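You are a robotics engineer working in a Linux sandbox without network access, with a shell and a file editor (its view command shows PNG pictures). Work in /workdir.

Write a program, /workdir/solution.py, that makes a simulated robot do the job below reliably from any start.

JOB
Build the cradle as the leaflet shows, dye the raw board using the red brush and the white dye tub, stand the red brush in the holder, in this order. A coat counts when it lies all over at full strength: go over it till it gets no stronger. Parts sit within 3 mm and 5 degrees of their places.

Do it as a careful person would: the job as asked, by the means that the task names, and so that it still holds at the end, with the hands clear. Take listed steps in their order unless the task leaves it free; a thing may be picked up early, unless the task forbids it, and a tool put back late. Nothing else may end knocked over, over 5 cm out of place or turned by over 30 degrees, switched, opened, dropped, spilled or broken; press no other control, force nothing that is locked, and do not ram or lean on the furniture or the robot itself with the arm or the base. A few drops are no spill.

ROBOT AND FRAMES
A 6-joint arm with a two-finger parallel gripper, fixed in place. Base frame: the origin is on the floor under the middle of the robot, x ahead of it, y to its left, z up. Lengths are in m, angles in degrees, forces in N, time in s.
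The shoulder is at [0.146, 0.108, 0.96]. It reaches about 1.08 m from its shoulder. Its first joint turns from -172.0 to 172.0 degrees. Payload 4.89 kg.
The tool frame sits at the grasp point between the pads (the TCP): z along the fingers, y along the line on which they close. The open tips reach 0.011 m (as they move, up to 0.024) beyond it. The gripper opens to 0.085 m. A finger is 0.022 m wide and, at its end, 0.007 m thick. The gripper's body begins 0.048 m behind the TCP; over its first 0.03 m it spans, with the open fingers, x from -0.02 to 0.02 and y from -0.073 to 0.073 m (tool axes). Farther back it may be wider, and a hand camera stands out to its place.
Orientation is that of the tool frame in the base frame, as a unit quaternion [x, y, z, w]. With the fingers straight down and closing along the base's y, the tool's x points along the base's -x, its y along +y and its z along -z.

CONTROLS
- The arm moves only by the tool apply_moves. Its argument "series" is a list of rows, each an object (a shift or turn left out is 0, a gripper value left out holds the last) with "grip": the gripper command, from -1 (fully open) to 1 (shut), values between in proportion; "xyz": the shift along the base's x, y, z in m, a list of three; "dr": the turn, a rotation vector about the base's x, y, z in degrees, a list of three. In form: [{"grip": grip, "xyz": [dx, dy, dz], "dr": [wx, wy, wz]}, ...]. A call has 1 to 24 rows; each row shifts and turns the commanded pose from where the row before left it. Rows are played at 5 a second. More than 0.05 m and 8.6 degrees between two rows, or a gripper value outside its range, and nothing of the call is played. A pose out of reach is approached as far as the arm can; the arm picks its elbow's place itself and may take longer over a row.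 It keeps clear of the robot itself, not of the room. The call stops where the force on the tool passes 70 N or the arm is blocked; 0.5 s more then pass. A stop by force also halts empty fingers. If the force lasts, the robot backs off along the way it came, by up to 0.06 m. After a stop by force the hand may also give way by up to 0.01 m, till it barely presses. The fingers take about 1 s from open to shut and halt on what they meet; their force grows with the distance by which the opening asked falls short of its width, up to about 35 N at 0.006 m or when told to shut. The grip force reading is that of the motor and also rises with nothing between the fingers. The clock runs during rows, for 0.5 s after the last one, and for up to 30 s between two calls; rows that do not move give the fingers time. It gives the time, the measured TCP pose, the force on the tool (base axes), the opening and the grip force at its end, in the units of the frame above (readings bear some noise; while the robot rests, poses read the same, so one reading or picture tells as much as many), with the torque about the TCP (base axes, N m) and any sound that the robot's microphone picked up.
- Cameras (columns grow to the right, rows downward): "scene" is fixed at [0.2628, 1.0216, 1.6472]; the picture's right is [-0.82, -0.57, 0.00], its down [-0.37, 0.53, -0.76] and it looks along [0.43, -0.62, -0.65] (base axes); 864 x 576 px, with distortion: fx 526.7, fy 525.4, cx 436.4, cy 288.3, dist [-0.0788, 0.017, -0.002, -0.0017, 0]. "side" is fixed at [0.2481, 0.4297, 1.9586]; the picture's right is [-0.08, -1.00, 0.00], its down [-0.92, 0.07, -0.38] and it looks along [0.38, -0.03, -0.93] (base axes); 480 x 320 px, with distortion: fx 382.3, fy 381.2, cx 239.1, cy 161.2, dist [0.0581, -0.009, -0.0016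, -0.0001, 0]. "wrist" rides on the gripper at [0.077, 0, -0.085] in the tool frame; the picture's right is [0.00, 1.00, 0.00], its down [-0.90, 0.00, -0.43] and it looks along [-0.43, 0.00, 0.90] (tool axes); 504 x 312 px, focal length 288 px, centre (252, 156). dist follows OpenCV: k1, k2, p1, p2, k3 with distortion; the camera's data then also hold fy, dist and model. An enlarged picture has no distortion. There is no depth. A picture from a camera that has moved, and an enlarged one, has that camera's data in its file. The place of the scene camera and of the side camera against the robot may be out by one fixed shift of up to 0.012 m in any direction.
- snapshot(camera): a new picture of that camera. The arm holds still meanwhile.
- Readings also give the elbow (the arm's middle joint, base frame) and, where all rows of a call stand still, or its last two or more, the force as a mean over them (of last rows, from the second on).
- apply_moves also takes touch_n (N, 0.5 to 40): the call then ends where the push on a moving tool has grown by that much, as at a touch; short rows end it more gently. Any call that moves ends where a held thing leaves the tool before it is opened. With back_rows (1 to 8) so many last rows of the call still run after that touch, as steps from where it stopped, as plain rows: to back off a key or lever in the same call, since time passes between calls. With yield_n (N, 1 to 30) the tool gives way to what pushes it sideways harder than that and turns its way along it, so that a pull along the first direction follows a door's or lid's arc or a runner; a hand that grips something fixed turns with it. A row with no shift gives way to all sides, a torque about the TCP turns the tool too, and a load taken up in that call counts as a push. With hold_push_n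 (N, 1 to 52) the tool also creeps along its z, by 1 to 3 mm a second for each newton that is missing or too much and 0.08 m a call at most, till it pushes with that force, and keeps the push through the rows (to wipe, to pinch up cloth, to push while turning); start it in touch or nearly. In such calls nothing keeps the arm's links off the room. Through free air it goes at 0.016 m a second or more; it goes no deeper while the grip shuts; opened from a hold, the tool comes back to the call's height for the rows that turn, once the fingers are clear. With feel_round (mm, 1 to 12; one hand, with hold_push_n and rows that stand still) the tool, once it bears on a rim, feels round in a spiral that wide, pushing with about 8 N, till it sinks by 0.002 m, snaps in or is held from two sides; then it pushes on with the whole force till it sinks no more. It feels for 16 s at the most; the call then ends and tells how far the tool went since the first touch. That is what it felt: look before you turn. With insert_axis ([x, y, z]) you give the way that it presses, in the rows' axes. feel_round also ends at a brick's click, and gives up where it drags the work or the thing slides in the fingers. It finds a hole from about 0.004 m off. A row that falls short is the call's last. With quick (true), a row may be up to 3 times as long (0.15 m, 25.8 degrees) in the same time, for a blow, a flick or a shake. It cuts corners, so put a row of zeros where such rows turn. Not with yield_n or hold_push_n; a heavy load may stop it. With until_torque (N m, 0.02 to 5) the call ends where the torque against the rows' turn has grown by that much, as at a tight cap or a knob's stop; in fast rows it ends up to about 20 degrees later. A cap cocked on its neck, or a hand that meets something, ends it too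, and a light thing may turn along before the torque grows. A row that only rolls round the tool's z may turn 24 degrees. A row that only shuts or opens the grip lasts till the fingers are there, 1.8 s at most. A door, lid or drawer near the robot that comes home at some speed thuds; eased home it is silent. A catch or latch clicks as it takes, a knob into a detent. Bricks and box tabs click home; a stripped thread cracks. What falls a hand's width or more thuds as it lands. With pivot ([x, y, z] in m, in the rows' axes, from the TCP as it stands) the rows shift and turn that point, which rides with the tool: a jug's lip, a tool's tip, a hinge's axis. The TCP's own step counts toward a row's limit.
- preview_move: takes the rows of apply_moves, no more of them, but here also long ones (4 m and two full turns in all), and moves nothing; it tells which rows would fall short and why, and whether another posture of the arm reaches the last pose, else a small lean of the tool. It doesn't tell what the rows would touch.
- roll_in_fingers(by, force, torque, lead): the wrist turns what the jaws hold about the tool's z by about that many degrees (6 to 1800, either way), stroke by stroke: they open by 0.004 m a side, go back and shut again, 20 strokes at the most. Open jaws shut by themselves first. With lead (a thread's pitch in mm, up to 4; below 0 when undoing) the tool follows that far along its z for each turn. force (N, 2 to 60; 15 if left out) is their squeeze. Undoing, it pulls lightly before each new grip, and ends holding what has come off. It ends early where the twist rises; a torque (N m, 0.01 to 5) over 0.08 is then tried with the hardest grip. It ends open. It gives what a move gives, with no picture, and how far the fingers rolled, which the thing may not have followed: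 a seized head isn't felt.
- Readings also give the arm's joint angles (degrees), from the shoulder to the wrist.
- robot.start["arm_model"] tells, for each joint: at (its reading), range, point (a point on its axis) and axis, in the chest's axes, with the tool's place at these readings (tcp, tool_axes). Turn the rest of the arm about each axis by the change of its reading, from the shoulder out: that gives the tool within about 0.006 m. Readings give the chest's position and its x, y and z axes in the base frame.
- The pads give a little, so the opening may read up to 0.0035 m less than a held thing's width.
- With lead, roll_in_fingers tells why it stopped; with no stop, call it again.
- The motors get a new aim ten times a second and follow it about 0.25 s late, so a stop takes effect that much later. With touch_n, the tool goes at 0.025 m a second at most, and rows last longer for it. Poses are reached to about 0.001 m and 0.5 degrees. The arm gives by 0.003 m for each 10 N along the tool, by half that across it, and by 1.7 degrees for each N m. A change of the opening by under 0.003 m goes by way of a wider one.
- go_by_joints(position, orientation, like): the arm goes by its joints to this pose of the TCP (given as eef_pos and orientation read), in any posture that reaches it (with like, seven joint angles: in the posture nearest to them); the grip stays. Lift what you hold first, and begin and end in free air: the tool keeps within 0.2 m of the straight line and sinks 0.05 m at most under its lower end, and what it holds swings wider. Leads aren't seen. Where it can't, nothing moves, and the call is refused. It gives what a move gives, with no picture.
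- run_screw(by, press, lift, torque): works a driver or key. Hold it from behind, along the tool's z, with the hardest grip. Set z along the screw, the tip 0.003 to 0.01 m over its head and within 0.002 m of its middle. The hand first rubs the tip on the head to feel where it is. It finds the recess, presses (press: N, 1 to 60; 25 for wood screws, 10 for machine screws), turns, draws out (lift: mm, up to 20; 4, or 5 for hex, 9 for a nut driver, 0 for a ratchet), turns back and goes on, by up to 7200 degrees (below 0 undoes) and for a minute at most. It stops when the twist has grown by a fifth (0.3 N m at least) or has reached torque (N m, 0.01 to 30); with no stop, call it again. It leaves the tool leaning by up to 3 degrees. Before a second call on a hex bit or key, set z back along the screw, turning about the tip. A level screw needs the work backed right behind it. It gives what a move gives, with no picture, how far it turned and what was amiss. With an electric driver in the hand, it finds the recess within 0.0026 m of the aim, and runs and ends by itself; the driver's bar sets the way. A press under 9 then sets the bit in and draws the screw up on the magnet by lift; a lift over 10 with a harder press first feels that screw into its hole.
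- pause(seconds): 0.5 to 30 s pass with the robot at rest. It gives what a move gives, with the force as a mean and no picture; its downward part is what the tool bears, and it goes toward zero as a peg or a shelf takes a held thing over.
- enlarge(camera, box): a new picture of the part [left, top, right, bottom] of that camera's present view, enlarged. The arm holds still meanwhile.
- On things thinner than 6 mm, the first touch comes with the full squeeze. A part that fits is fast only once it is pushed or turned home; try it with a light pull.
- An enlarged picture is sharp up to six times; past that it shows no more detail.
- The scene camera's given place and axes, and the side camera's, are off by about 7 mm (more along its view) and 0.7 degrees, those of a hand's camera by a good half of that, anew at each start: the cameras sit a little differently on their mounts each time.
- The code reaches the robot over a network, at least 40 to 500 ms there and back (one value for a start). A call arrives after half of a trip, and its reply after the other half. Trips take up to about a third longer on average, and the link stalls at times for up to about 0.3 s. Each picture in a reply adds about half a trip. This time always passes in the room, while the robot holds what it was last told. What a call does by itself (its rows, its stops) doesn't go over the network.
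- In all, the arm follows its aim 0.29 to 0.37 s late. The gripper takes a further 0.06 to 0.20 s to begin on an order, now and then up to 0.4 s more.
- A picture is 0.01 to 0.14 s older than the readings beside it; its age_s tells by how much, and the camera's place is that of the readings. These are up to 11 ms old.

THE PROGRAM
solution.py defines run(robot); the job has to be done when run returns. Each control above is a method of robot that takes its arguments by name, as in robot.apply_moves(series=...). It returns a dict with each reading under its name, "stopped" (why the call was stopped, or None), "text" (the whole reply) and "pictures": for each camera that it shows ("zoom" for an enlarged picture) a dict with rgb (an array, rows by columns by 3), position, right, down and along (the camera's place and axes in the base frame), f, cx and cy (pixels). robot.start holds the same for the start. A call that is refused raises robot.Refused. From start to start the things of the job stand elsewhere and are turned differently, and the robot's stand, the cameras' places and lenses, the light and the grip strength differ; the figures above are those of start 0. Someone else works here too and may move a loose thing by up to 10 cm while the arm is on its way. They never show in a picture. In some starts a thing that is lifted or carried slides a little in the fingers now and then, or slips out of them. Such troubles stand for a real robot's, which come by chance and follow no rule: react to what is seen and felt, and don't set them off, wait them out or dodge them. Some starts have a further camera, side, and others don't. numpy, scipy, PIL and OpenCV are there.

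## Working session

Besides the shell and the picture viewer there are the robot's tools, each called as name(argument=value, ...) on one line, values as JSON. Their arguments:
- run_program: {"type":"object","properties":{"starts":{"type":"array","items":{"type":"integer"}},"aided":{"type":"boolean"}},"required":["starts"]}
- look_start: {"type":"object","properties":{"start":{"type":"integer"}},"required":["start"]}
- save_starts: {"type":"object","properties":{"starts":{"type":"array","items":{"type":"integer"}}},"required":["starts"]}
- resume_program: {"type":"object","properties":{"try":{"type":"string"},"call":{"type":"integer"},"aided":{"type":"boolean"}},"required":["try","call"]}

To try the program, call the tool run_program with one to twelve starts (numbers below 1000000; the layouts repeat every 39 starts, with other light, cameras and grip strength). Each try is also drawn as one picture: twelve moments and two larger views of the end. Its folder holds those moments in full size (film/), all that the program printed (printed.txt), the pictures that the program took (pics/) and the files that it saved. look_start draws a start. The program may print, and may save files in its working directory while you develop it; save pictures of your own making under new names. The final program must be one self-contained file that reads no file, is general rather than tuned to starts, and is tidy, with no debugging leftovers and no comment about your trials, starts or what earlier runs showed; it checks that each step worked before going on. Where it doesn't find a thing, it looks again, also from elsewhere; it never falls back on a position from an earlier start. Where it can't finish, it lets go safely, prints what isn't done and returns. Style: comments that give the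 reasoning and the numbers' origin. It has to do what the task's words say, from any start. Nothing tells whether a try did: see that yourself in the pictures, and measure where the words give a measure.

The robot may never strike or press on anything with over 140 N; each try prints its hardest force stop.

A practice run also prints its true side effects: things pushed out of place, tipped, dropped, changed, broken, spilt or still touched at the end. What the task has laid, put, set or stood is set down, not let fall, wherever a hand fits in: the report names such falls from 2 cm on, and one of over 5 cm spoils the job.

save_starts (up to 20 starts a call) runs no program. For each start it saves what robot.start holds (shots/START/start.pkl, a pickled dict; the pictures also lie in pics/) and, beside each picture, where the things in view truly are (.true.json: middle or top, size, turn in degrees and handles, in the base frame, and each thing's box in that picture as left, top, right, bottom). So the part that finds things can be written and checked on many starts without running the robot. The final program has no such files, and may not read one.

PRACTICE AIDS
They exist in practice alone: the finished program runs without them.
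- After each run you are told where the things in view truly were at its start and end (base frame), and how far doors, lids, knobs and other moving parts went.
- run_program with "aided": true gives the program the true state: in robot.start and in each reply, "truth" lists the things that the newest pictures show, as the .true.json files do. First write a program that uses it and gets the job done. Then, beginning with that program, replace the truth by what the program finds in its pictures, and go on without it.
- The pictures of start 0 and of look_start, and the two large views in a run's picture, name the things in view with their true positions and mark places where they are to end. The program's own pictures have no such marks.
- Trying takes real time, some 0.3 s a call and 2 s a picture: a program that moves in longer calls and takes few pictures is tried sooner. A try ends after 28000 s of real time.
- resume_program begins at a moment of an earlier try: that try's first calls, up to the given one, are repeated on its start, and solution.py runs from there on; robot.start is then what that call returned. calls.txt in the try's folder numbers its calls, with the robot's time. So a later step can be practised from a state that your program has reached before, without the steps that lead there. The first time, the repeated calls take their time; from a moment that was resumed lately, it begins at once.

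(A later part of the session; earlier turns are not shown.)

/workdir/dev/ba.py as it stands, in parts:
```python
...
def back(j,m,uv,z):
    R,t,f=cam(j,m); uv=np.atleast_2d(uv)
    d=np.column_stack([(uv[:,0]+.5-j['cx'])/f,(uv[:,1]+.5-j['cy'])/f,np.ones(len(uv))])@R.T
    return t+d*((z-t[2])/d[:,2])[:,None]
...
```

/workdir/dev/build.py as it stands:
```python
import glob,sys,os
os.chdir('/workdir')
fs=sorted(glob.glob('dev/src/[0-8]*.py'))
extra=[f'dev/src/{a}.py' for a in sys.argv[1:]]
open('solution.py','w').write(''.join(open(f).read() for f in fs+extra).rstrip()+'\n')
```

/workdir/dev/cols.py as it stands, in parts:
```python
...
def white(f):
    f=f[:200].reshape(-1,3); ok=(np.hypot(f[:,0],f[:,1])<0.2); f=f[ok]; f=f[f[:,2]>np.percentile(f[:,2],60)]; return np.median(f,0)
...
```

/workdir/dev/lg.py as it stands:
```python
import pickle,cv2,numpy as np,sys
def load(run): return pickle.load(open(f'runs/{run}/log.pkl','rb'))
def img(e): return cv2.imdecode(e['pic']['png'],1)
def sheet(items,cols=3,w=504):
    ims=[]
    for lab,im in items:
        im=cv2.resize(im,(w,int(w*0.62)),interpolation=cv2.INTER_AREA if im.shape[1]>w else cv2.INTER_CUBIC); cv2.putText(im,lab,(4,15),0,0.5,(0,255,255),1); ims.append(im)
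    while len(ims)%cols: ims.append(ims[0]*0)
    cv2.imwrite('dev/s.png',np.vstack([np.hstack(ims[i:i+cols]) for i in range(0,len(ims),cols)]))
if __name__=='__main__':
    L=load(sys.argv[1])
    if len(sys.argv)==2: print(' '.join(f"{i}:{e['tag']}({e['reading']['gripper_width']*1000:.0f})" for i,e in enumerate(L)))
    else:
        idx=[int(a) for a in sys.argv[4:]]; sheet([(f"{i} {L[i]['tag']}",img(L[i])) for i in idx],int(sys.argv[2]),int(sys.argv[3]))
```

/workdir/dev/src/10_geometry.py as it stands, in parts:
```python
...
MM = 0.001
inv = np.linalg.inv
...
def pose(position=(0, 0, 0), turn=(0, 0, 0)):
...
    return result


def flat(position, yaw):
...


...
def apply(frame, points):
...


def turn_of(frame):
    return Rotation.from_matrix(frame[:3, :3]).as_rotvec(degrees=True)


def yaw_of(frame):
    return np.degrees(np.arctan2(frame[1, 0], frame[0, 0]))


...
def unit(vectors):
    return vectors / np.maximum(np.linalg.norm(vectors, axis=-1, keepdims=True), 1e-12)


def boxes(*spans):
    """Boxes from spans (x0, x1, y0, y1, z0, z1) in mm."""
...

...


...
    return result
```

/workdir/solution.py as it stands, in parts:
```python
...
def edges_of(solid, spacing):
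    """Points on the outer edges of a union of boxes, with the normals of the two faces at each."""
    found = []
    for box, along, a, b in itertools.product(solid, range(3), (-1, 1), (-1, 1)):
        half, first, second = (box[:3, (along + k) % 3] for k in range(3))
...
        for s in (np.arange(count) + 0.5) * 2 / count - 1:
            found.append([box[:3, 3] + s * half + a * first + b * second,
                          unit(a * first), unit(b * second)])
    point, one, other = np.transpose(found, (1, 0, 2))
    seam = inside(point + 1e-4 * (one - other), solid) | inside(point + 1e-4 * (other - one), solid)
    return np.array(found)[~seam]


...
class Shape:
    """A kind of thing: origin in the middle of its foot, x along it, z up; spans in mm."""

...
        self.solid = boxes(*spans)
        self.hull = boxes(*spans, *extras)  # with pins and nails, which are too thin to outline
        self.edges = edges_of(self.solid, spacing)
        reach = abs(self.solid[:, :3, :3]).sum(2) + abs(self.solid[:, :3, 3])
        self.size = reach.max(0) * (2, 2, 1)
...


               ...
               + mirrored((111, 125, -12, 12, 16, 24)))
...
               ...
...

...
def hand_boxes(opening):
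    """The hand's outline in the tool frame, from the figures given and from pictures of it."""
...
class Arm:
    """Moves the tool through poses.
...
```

View /workdir/dev/s.png

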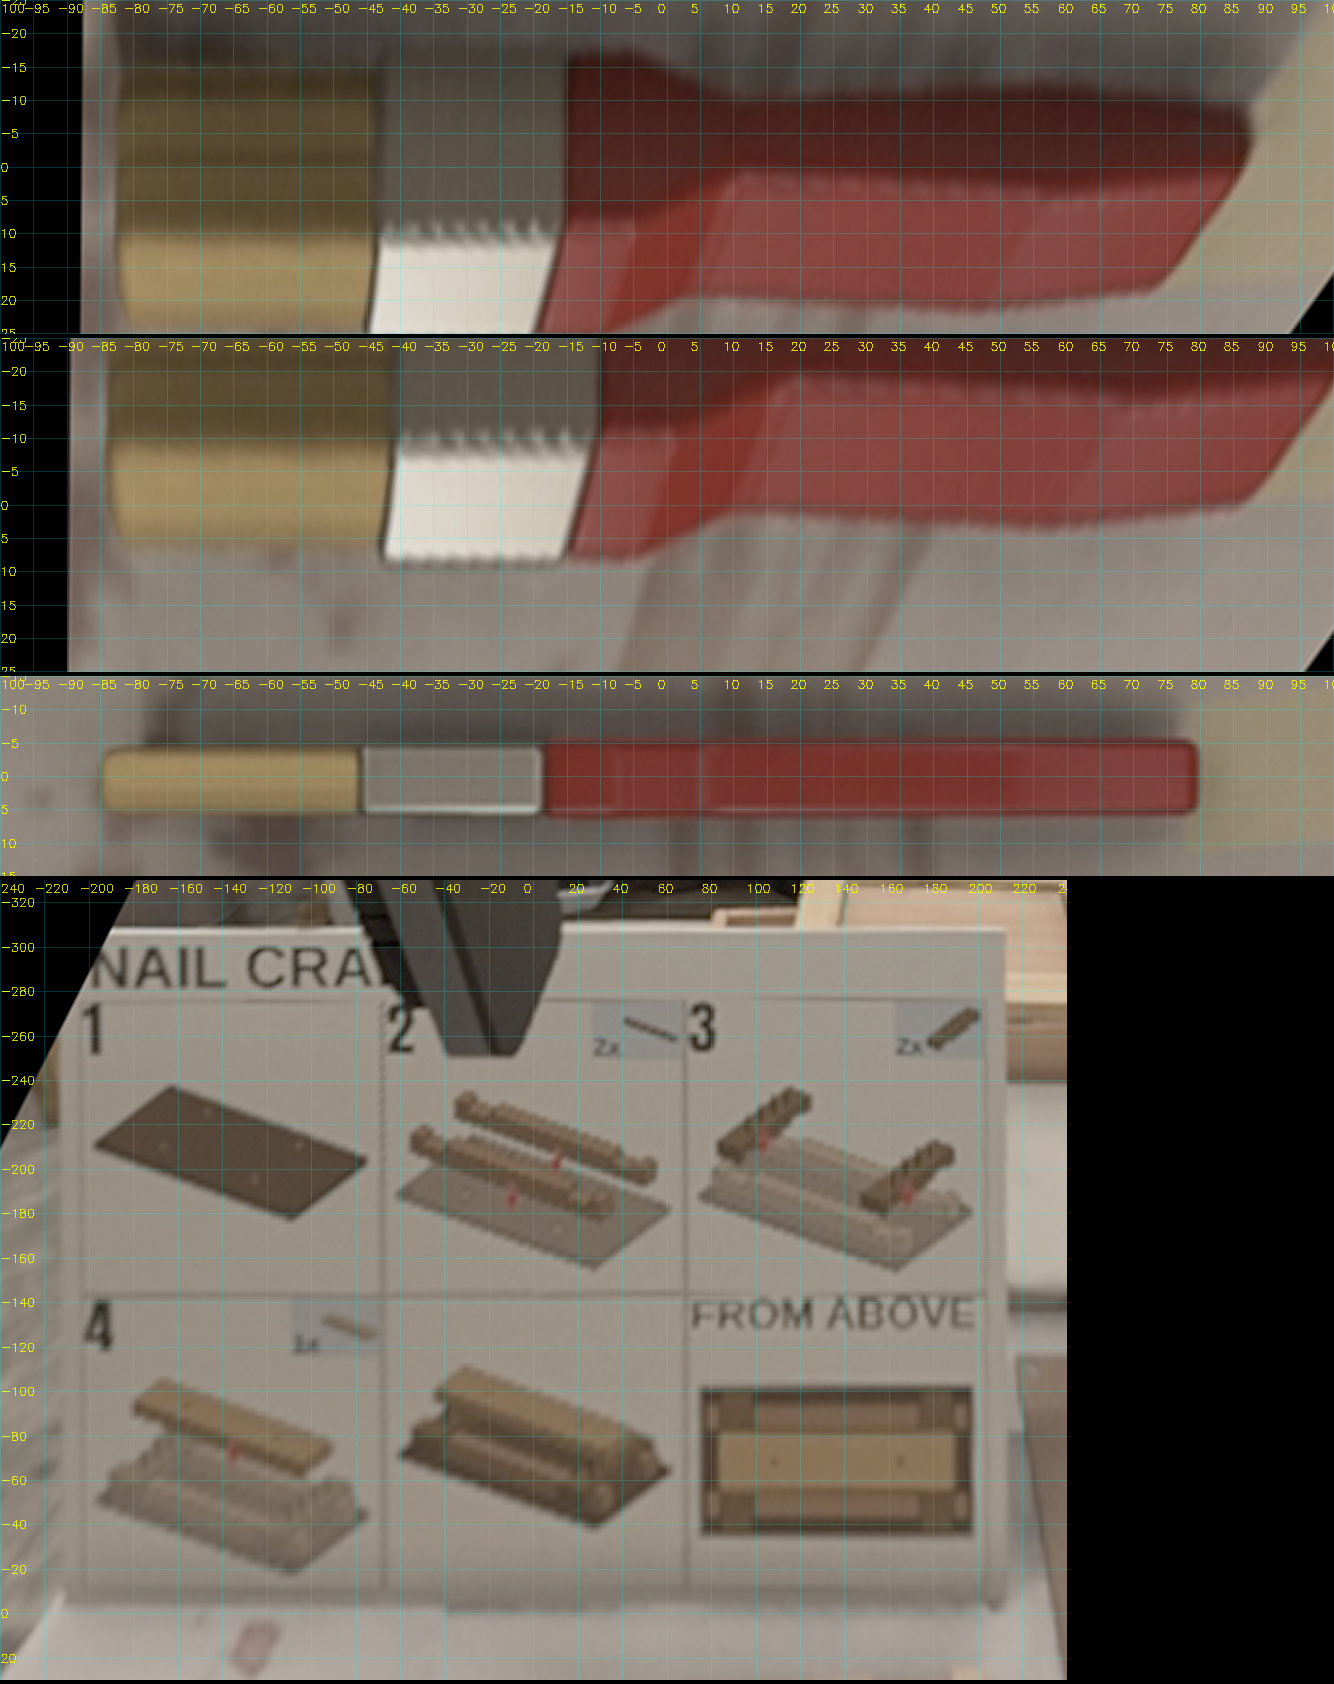

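```bash
cd /workdir; python3 - <<'E'
import re
p='dev/src/10_geometry.py'; s=open(p).read()
s=s.replace('''    """Pose from a position and a rotation vector in degrees."""
    result = np.eye(4)
    result[:3, :3] = Rotation.from_rotvec(turn, degrees=True).as_matrix()
    result[:3, 3] = position
    return result
''','''    """Pose from a position and a rotation vector in degrees; rows of them give a stack of poses."""
    result = np.zeros(np.broadcast_shapes(np.shape(position), np.shape(turn))[:-1] + (4, 4))
    result[..., :3, :3] = Rotation.from_rotvec(turn, degrees=True).as_matrix()
    result[..., :3, 3] = position
    result[..., 3, 3] = 1
    return result
''')
s=s.replace('''    return pose(position, (0, 0, yaw))''','''    return pose(position, np.multiply.outer(yaw, (0, 0, 1)))''')
s=s.replace('''    return np.asarray(points) @ frame[:3, :3].T + frame[:3, 3]
''','''    moved = np.atleast_2d(points) @ np.swapaxes(frame[..., :3, :3], -1, -2) + frame[..., None, :3, 3]
    return moved if np.ndim(points) > 1 else moved[..., 0, :]
''')
s+='''def blocked(eye, points, solid):
    """Which points are hidden from the eye by one of the boxes."""
    to_cube = inv(solid)
    origin = apply(to_cube, eye)
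    ray = np.einsum("bij,nj->nbi", to_cube[:, :3, :3], points - eye) + 1e-12
    one, other = (-1 - origin) / ray, (1 - origin) / ray
    enter, leave = np.minimum(one, other).max(2), np.maximum(one, other).min(2)
    return ((enter < np.minimum(leave, 1)) & (leave > 0)).any(1)


def swollen(solid, by):
    """The boxes, larger by that much on every side."""
    result = solid.copy()
    result[:, :3, :3] *= 1 + by / np.linalg.norm(solid[:, :3, :3], axis=1, keepdims=True)
    return result


'''
open(p,'w').write(s)
E
cat > dev/src/20_shapes.py <<'E'
# ---------------------------------------------------------------- the things
# Sizes were measured in calibrated pictures. A tint gives the ranges of hue (degrees), saturation and
# lightness of a material against the bench's white (see View); shading hardly changes the hue.
PLATE_BROWN = (33, 52), (0.11, 0.23), (-1.5, -0.35)
BEARER_PINK = (41, 53), (0.18, 0.6), (-2.0, 0.4)
BOARD_YELLOW = (55, 72), (0.17, 0.75), (-1.3, 0.4)  # raw or dyed
BAR_OLIVE = (54, 70), (0.25, 0.48), (-1.9, -0.12)
PRINT_BROWN = (35, 70), (0.10, 0.55), (-2.5, -0.5)
RED = (-12, 22), (0.3, 3.0), (-4.0, -0.2)
FILLET = 0.0008  # all edges are rounded by about this radius


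def inside(points, solid):
    return (abs(apply(inv(solid), points)) < 1).all(2).any(0)


def edges_of(solid, spacing):
    """Points on the outer edges of a union of boxes, with the normals of the two faces at each."""
    found = []
    for box, along, a, b in itertools.product(solid, range(3), (-1, 1), (-1, 1)):
        half, first, second = (box[:3, (along + k) % 3] for k in range(3))
        step = spacing if np.linalg.norm(half) > 0.03 else spacing / 2  # short edges are worth more
        count = max(int(2 * np.linalg.norm(half) / step), 1)
        for s in (np.arange(count) + 0.5) * 2 / count - 1:
            found.append([box[:3, 3] + s * half + a * first + b * second,
                          unit(a * first), unit(b * second)])
    point, one, other = np.transpose(found, (1, 0, 2))
    seam = inside(point + 1e-4 * (one - other), solid) | inside(point + 1e-4 * (other - one), solid)
    return np.array(found)[~seam]


def circle(radius, height, count):
    angle = np.arange(count) * 2 * np.pi / count
    return np.column_stack([radius * np.cos(angle), radius * np.sin(angle), np.full(count, height)])


class Shape:
    """A kind of thing: origin in the middle of its foot, x along it, z up; spans in mm."""

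    def __init__(self, name, tint, spans, extras=(), tinted=slice(None), spacing=0.005):
        self.name, self.tint = name, tint
        self.solid = boxes(*spans)
        self.hull = boxes(*spans, *extras)  # with pins and nails, which are too thin to outline
        self.edges = edges_of(self.solid, spacing)
        reach = abs(self.solid[:, :3, :3]).sum(2) + abs(self.solid[:, :3, 3])
        self.size = reach.max(0) * (2, 2, 1)
        self.middle = pose((0, 0, self.size[2] / 2))
        # The search by colour probes just inside and just outside the edges of what bears the tint.
        probes = edges_of(self.solid[tinted], spacing)
        probes = probes[np.random.default_rng(0).permutation(len(probes))[:60]]
        outward = (probes[:, 1] + probes[:, 2]) * np.minimum(self.solid[0].diagonal()[:3], 0.003)
        self.core, self.shell = probes[:, 0] - outward, probes[:, 0] + 1.3 * outward
        self.core[::4] = (self.core[::4] + self.solid[tinted][:, :3, 3].mean(0)) / 2


def mirrored(*spans):
    return [(side * x0, side * x1, *rest) for x0, x1, *rest in spans for side in (-1, 1)]


PLATE = Shape("plate", PLATE_BROWN, [(-129.5, 129.5, -71.5, 71.5, 0, 9)],
              mirrored((56, 64, 38, 46, 9, 23), (56, 64, -46, -38, 9, 23)))
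BEARER = Shape("bearer", BEARER_PINK, [(-125, 125, -12, 12, 0, 16), (-78.5, 78.5, -12, 12, 16, 24)]
               + mirrored((111, 125, -12, 12, 16, 24)))
BAR = Shape("nail bar", BAR_OLIVE, [(-68, 68, -15, 15, 5, 19), (-29, 29, -15, 15, 0, 5)]
            + mirrored((55, 68, -15, 15, 0, 5)), [(-38, 38, -7, 7, 19, 36)])
NAILS = MM * np.array([(x, 6 if x % 24 == 0 else -6, z) for x in range(-36, 37, 12) for z in (23, 27, 31)])
BOARD = Shape("board", BOARD_YELLOW, [(-112, 112, -28, 28, 0, 17)])
HOLDER = Shape("holder", BAR_OLIVE, mirrored((16.5, 29.5, -20.5, 20.5, 0, 60))
               + [(-16.5, 16.5, 8.5, 20.5, 0, 60), (-16.5, 16.5, -20.5, -8.5, 0, 60)])
BRUSH = Shape("red brush", RED, [(-16, -1, -12, 12, 0, 12), (-1, 30, -6.5, 6.5, 0, 12), (30, 82.5, -7.5, 7.5, 0, 12),
                                 (-44, -16, -13.5, 13.5, 0.7, 11.3), (-82.5, -44, -13, 13, 1, 11)], tinted=slice(3))
ON_TIP = pose((0, 0, 0.0825), (0, -90, 0)) @ inv(BRUSH.middle)  # the brush upright on its bristles

# The tub is round: it shows as a disc of dye, 40 mm in radius, inside a white rim of 44 mm.
TUB = Shape("white dye tub", RED, [(-44, 44, -18, 18, 0, 56), (-18, 18, -44, 44, 0, 56), (-35, 35, -35, 35, 0, 56)])
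TUB.edges = np.concatenate([np.stack([circle(radius, 0.056, 48), circle(0, 1, 48), circle(side, 0, 48)], axis=1)
                            for radius, side in ((0.044, 1), (0.040, -1))])
TUB.core = np.concatenate([circle(0.035, 0.056, 24), circle(0.015, 0.056, 8)])
TUB.shell = circle(0.046, 0.056, 24)
TUB.solid = boxes((-20, 20, -20, 20, 0, 40))

# The leaflet is known by its dark view "from above"; its frame lies in the sheet, which leans back.
LEAFLET = Shape("leaflet", PRINT_BROWN, [(75, 197, 35, 102, -0.2, 0)], [(-211, 211, 0, 306, -60, 0)])
PROPPED = pose(turn=(75, 0, 0))


class Thing:
    def __init__(self, shape, frame):
        self.shape, self.frame = shape, frame

    @property
    def place(self):
        return self.frame[:3, 3]

    @property
    def hull(self):
        return self.frame @ self.shape.hull


E
cat > dev/src/35_eye.py <<'E'
# ---------------------------------------------------------------- seeing
# How far a fit may move a thing: shifts (m) and turns (degrees) about its middle, along the base's axes.
SLIDING = np.array([0.010, 0.010, 0, 0, 0, 5])
FLOATING = np.array([0.010, 0.010, 0.010, 0, 0, 5])
TUMBLING = np.array([0.010, 0.010, 0.010, 5, 5, 5])
MOUNT_ERROR = np.array([0.003, 0.003, 0.003, 0.4, 0.4, 0.4])  # as the robot's data sheet gives it
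CORNERS = np.array(list(itertools.product((-1, 1), repeat=3)))


def colours(rgb):
    """log(R / G), log(G / B) and log lightness: a colour cast only shifts them."""
    logs = np.log(cv2.GaussianBlur(rgb.astype(np.float32), (0, 0), 0.8) + 4)
    return np.dstack([logs[..., 0] - logs[..., 1], logs[..., 1] - logs[..., 2], logs.mean(2)])


def sample(image, pixels):
    """The image's values at those (column, row) places; NaN outside it."""
    flat_pixels = pixels.reshape(-1, 2).astype(np.float32)
    padded = np.resize(flat_pixels, (len(flat_pixels) // 1000 + 1, 1000, 2))  # remap wants short rows
    values = cv2.remap(image, padded, None, cv2.INTER_LINEAR, borderValue=(np.nan,) * 4)
    return values.reshape(-1, *image.shape[2:])[:len(flat_pixels)].reshape(pixels.shape[:-1] + image.shape[2:])


def camera_of(picture):
    axes = Rotation.from_matrix(np.column_stack([picture["right"], picture["down"], picture["along"]]))
    return pose(picture["position"], axes.as_rotvec(degrees=True))


class View:
    """A picture from the hand's camera, with the fingers blanked out."""

    def __init__(self, eye, picture, opening):
        self.eye, self.rgb = eye, picture["rgb"]
        self.given = camera_of(picture)
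        self.focal = picture["f"]
        self.centre = np.array([picture["cx"], picture["cy"]]) - 0.5
        fingers = np.zeros(self.rgb.shape[:2], np.uint8)
        for corners in apply(inv(eye.mount) @ hand_boxes(opening)[3:], CORNERS):
            if corners[:, 2].min() > 0.005:
                cv2.fillConvexPoly(fingers, cv2.convexHull(self.pixels(corners).astype(np.int32)), 1)
        self.blank = np.where(cv2.dilate(fingers, np.ones((7, 7))), np.nan, 0).astype(np.float32)
        self.colour = colours(self.rgb) + self.blank[..., None]
        # For edges: lightness and two colour differences, weighted to show wood against a grey as clearly.
        mix = np.array([[1, 1, 1], [6, -6, 0], [0, 6, -6]], np.float32) / 3
        self.signal = cv2.GaussianBlur(self.rgb.astype(np.float32), (0, 0), 0.6) @ mix.T + self.blank[..., None]
        self.maps = {}

    @property
    def camera(self):
        return self.given @ self.eye.correction

    def pixels(self, seen):
        return self.focal * seen[..., :2] / np.maximum(seen[..., 2:], 1e-3) + self.centre

    def project(self, points):
        return self.pixels(apply(inv(self.camera), points))

    def likeness(self, tint):
        """For each pixel, from 0 to 1, how well it fits a tint."""
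        if tint not in self.maps:
            red, yellow, lightness = np.moveaxis(self.colour - self.eye.white, 2, 0)
            values = np.degrees(np.arctan2(yellow, red)), np.hypot(red, yellow), lightness
            self.maps[tint] = np.prod([np.clip(0.5 + np.minimum(value - low, high - value) / soft, 0, 1)
                                       for value, (low, high), soft in zip(values, tint, (6, 0.05, 0.3))], axis=0)
        return self.maps[tint]

    def outline(self, shape, frame, covers):
        """The edge points in sight, in the shape's frame; their tangents; and which have the background beside them."""
        eye = apply(inv(frame), self.camera[:3, 3])
        point, one, other = shape.edges.transpose(1, 0, 2)
        tangent, sight = np.cross(one, other), unit(eye - point)
        facing = np.column_stack([(one * sight).sum(1), (other * sight).sum(1)])
        rim = facing.min(1) < 0
        # A crease beside a face that is seen edge-on would run into that face's far edge.
        keep = (facing.max(1) > 0.1) & (rim | (facing.min(1) > 0.2)) & (abs(tangent * sight).sum(1) < 1.3)
        keep &= np.linalg.norm(np.cross(tangent, sight), axis=1) > 0.3
        outward = unit(np.cross(tangent, sight))
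        outward *= np.sign((outward * (one + other)).sum(1))[:, None]
        outward[~rim] = unit(one + other)[~rim]
        keep[keep] = ~blocked(eye, (point + 3e-4 * (one + other))[keep], np.concatenate([shape.solid, inv(frame) @ covers]))
        return (point + FILLET * (outward - one - other))[keep], tangent[keep], outward[keep], rim[keep]

    def find_edges(self, shape, frame, covers, reach):
        """Searches across each edge point, `reach` pixels either way, for the strongest step in the picture.

        Gives the points, their normals in the picture, the steps' places along these, and their strengths.
        """
        point, tangent, outward, rim = self.outline(shape, frame, covers)
        at = self.project(apply(frame, point))
        along = unit(self.project(apply(frame, point + MM * tangent)) - at)
        normal = along[:, ::-1] * (1, -1)
        normal *= np.sign(((self.project(apply(frame, point + MM * outward)) - at) * normal).sum(1))[:, None]
        offsets = np.arange(-reach - 1.5, reach + 1.6, 0.5)
        across = at[:, None] + offsets[:, None] * normal[:, None]
        profile = np.mean([sample(self.signal, across + s * along[:, None]) for s in (-1, 0, 1)], axis=0)
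        step = np.linalg.norm(profile[:, 2:] - profile[:, :-2], axis=2) / (profile[:, :, :1].mean(1) + 20)
        peak = (step[:, 1:-1] >= step[:, :-2]) & (step[:, 1:-1] > step[:, 2:])
        # At a rim the thing's tint should end; elsewhere any step counts, the nearer the better.
        like = np.nan_to_num(sample(self.likeness(shape.tint), across))
        ends = np.clip(like[:, :-4] - like[:, 4:], 0, 1) * rim[:, None]
        merit = np.sqrt(step[:, 1:-1]) * peak * (1 + 2 * ends) * np.exp(-0.5 * (offsets[2:-2] / (reach + 0.5)) ** 2)
        seen = np.nonzero(np.isfinite(step).all(1))[0]
        best = merit[seen].argmax(1)
        before, top, after = (step[seen, best + k] for k in range(3))
        shift = offsets[best + 2] + 0.25 * np.clip((after - before) / (2 * top - before - after + 1e-9), -1, 1)
        strength = np.clip(top / 0.05, 0, 1) ** 2 * peak[seen, best]  # grain and noise make steps of about 0.01
        return point[seen], normal[seen], (at[seen] * normal[seen]).sum(1) + shift, strength


class Eye:
    """Finds things in views: roughly by their tint, then finely by their edges."""

    def __init__(self, robot, arm):
        self.robot, self.arm = robot, arm
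        self.given_mount = inv(arm.tool) @ camera_of(robot.start["pictures"]["wrist"])
        self.correction = np.eye(4)
        self.white = np.zeros(3, np.float32)
        self.random = np.random.default_rng(0)

    @property
    def mount(self):
        return self.given_mount @ self.correction

    def look(self):
        return View(self, self.robot.snapshot(camera="wrist")["pictures"]["wrist"], self.arm.opening)

    def balance(self, views):
        """Takes the bench, the largest light and nearly grey area, for white."""
        colour = np.concatenate([view.colour.reshape(-1, 3) for view in views])
        grey = colour[np.hypot(colour[:, 0], colour[:, 1]) < 0.22]
        self.white = np.median(grey[grey[:, 2] > np.percentile(grey[:, 2], 60)], axis=0)
        for view in views:
            view.maps.clear()

    def tinted(self, tint, views, points):
        """From 0 to 1, how well all views that see a point agree that it has the tint; NaN if none sees it."""
        logs = np.log(0.1 + 0.9 * np.array([sample(view.likeness(tint), view.project(points)) for view in views]))
        count = np.isfinite(logs).sum(0)
        return np.where(count, (np.exp(np.nansum(logs, axis=0) / np.maximum(count, 1)) - 0.1) / 0.9, np.nan)

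    def match(self, shape, views, frames):
        """Near 1 for poses with the tint inside the outline and not around it."""
        core, shell = (self.tinted(shape.tint, views, apply(frames, probes)) for probes in (shape.core, shape.shell))
        return np.nan_to_num(core, nan=0.3).mean(-1) - 0.7 * np.nan_to_num(shell, nan=0.3).mean(-1)

    @staticmethod
    def nudged(shape, frame, change, basis=np.eye(4)):
        """The pose shifted, and turned about its middle, along the basis's axes."""
        middle = apply(frame, shape.middle[:3, 3])
        change = np.asarray(change)
        return pose(middle + change[..., :3] @ basis[:3, :3].T, change[..., 3:] @ basis[:3, :3].T) @ pose(-middle) @ frame

    def climb(self, shape, views, frames, give):
        """Lets the best-matching of the poses climb, each by itself; gives those that end apart, best first."""
        score = np.concatenate([self.match(shape, views, part) for part in np.array_split(frames, 10)])
        frames = frames[np.argsort(-score)[:40]]
        for scale in np.geomspace(1.2, 0.1, 12):
            change = self.random.normal(size=(len(frames), 16, 6)) * give * scale
            change[:, 0] = 0
            tries = np.array([self.nudged(shape, frame, steps) for frame, steps in zip(frames, change)])
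            score = self.match(shape, views, tries)
            frames, score = tries[range(len(frames)), score.argmax(1)], score.max(1)
        distinct = []
        for frame in frames[np.argsort(-score)]:
            if all(np.linalg.norm(frame[:3, 3] - other[:3, 3]) > 0.008 for other in distinct):
                distinct.append(frame)
        return distinct

    def fit(self, shape, frame, views, give, covers, reach=4, basis=np.eye(4), calibrate=False):
        """Fits the shape's edges to the views; gives the pose and the share of edges that the views bear out.

        With `calibrate` the camera's place on the hand is fitted along with it.
        """
        scale = np.concatenate([give, MOUNT_ERROR * calibrate])
        free = np.nonzero(scale)[0]
        covers, before = swollen(covers, 0.0015), self.correction

        def placed(x):
            self.correction = before @ pose((x * scale)[6:9], (x * scale)[9:])
            return self.nudged(shape, frame, (x * scale)[:6], basis)

        def misses(x):
            moved = placed(x)
            return np.concatenate([(view.project(apply(moved, point)) * normal).sum(1) - found
                                   for view, (point, normal, found, _) in zip(views, edges)])

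        x = np.zeros(12)
        for pixels in (reach, reach, max(reach / 2, 2), 2, 1.5):
            edges = [view.find_edges(shape, placed(x), covers, pixels) for view in views]
            strength = np.concatenate([edge[3] for edge in edges])
            if len(strength) < 12:
                return placed(0 * x), 0.0
            miss = misses(x)
            slopes = np.column_stack([(misses(x + 0.01 * np.eye(12)[k]) - miss) / 0.01 for k in free])
            step = np.zeros(len(free))
            for tolerance in pixels * np.array([1, 0.5, 0.33, 0.33]):
                # Neighbouring points err alike, so each counts as if it were good to only a pixel.
                weighted = slopes.T * strength / (1 + ((miss + slopes @ step) / tolerance) ** 2)
                step = -np.linalg.solve(weighted @ slopes + np.eye(len(free)), weighted @ miss + x[free])
            x[free] += step
        return placed(x), float(np.mean(strength * np.exp(-0.5 * (misses(x) / 0.8) ** 2)))

    def nails_shown(self, frame, views, covers):
        """How much darker than their surroundings the places are where a bar at this pose has its nails."""
        dark = []
        for view in views:
            points = apply(frame, NAILS)
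            points = points[~blocked(view.camera[:3, 3], points, np.concatenate([frame @ BAR.solid, covers]))]
            thin = cv2.morphologyEx(colours(view.rgb)[..., 2], cv2.MORPH_BLACKHAT, np.ones((7, 7)))
            dark += list(sample(thin + view.blank, view.project(points)))
        return np.nansum(dark) / len(NAILS) / len(views)


E
cat > dev/tv.py <<'E'
import sys,pickle,time; sys.path[:0]=['.','dev']
from solution import *
import lg
class R: pass
def setup(run):
    n=int(run.split('start')[1])%39
    r=R(); r.start=pickle.load(open(f'shots/{int(run.split("start")[1])}/start.pkl','rb')); arm=Arm(r); eye=Eye(r,arm); return eye,lg.load(run)
def view(eye,e):
    p=dict(e['pic']); p['rgb']=lg.img(e)[:,:,::-1].copy(); return View(eye,p,e['reading']['gripper_width'])
NONE=boxes((0,1,0,1,0,1))
def draw(v,items,covers=NONE,k=2):
    im=cv2.resize(v.rgb[:,:,::-1],None,fx=k,fy=k,interpolation=cv2.INTER_CUBIC); m=cv2.resize(np.isnan(v.blank).astype(np.uint8),None,fx=k,fy=k)>0; im[m]=im[m]//2+np.array([60,0,0],np.uint8)
    for shape,F in items:
        p,n,f,s=v.find_edges(shape,F,covers,1.5); at=v.project(apply(F,p)); d=f-(at*n).sum(1)
        for a,dd,ss in zip(at,d,s): cv2.circle(im,tuple((((a+.5)*k-.5)*16).astype(int)),14,(0,255,0) if abs(dd)<0.7 and ss>0.5 else (0,0,255) if ss>0.5 else (255,0,255),-1,16,4)
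    return im
def fmt(F): return f"{(F[:3,3]*1000).round(1)} yaw {yaw_of(F):.1f}"
if __name__=='__main__':
  for run in ('017_start0','014_start4','014_start6','014_start11','014_start23'):
    eye,L=setup(run); V=[view(eye,e) for e in L[:8]]; eye.balance(V[:3]); t=time.time()
    pts=eye.random.uniform((0.4,-0.5,0.73),(1.1,0.9,0.89),(100000,3)); pts=pts[eye.tinted(PLATE.tint,V[:3],pts)>0.6][:10000]
    c=eye.climb(PLATE,V[:3],flat(pts,eye.random.uniform(0,180,len(pts))),FLOATING)
    print(run,len(pts),[(fmt(F),eye.match(PLATE,V[:3],F).round(2)) for F in c[:2]],time.time()-t)
    F,q=eye.fit(PLATE,c[0],V[:3],FLOATING,NONE); print('  survey',fmt(F),round(q,2))
    F,q=eye.fit(PLATE,F,V,FLOATING,NONE,reach=10,calibrate=True); print('  calib',fmt(F),round(q,2),(eye.correction[:3,3]*1000).round(1),turn_of(eye.correction).round(2),time.time()-t)
    F,q=eye.fit(PLATE,F,V,FLOATING,NONE,reach=3,calibrate=True); print('  calib',fmt(F),round(q,2),(eye.correction[:3,3]*1000).round(1),turn_of(eye.correction).round(2),time.time()-t)
    print('  expect',fmt(L[0]['things'][0][1]))
    if run=='017_start0': lg.sheet([(str(i),draw(V[i],[(PLATE,F)])) for i in (1,3,4,6)],2,900)
E
python3 dev/build.py; python3 dev/tv.py
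```

```text
017_start0 3382 [('[752.4 287.4 804.7] yaw 89.4', np.float64(0.72)), ('[756.5 287.5 795.8] yaw 89.4', np.float64(0.7))] 0.838554859161377
  survey [752.2 286.7 804.6] yaw 90.1 0.75
  calib [755.6 290.7 799.5] yaw 90.0 0.88 [1.9 0.2 7.6] [0.18 0.14 0.19] 1.2795062065124512
  calib [755.6 290.7 799.3] yaw 90.0 0.89 [1.9 0.3 7.8] [0.19 0.15 0.2 ] 1.5394957065582275
  expect [755.2 290.  800. ] yaw 90.0
014_start4 2772 [('[938.1 206.5 766.6] yaw 91.3', np.float64(0.52)), ('[950.4 173.  754.1] yaw 90.1', np.float64(0.5))] 0.8012535572052002
  survey [915.  192.9 789.6] yaw 91.8 0.5
  calib [905.7 189.8 798.8] yaw 90.0 0.85 [ 0.   0.7 -4.7] [ 0.27 -0.02  0.52] 1.243241548538208
  calib [905.7 189.9 799. ] yaw 90.0 0.86 [ 0.   0.8 -4.9] [ 0.27 -0.02  0.53] 1.4849565029144287
  expect [905.2 190.  800. ] yaw 90.0
014_start6 2998 [('[755.5 132.8 796. ] yaw 89.3', np.float64(0.62)), ('[762.4 140.6 780.7] yaw 89.3', np.float64(0.6))] 0.8113067150115967
  survey [753.5 134.5 797.4] yaw 89.4 0.65
  calib [755.3 138.5 799. ] yaw 89.9 0.86 [2.3 4.  1.2] [ 0.16  0.22 -0.3 ] 1.2717387676239014
  calib [755.3 138.5 799. ] yaw 89.9 0.86 [2.3 4.1 1.2] [ 0.17  0.22 -0.3 ] 1.5388410091400146
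  expect [755.2 140.  800. ] yaw 90.0
014_start11 3639 [('[858.  291.9 802. ] yaw 88.9', np.float64(0.61)), ('[863.4 289.8 792.3] yaw 89.6', np.float64(0.6))] 0.8525340557098389
  survey [856.1 293.  803.9] yaw 89.9 0.86
  calib [855.3 288.7 799.5] yaw 89.9 0.94 [-2.5 -1.6  3.8] [ 0.16 -0.08 -0.2 ] 1.2936201095581055
  calib [855.3 288.7 799.4] yaw 89.9 0.94 [-2.5 -1.7  3.9] [ 0.16 -0.09 -0.2 ] 1.5150108337402344
  expect [855.2 290.  800. ] yaw 90.0
014_start23 3186 [('[912.3 288.1 794.6] yaw 90.0', np.float64(0.55)), ('[932.5 317.6 768.8] yaw 90.6', np.float64(0.54))] 0.7598130702972412
  survey [901.8 290.8 804.9] yaw 90.2 0.65
  calib [904.5 288.8 798.9] yaw 89.9 0.91 [-2.2 -1.9  6.3] [ 0.13 -0.01  0.27] 1.1656689643859863
  calib [904.5 288.8 798.7] yaw 89.9 0.91 [-2.2 -2.   6.5] [ 0.13 -0.    0.27] 1.4151101112365723
  expect [905.2 290.  800. ] yaw 90.0
```

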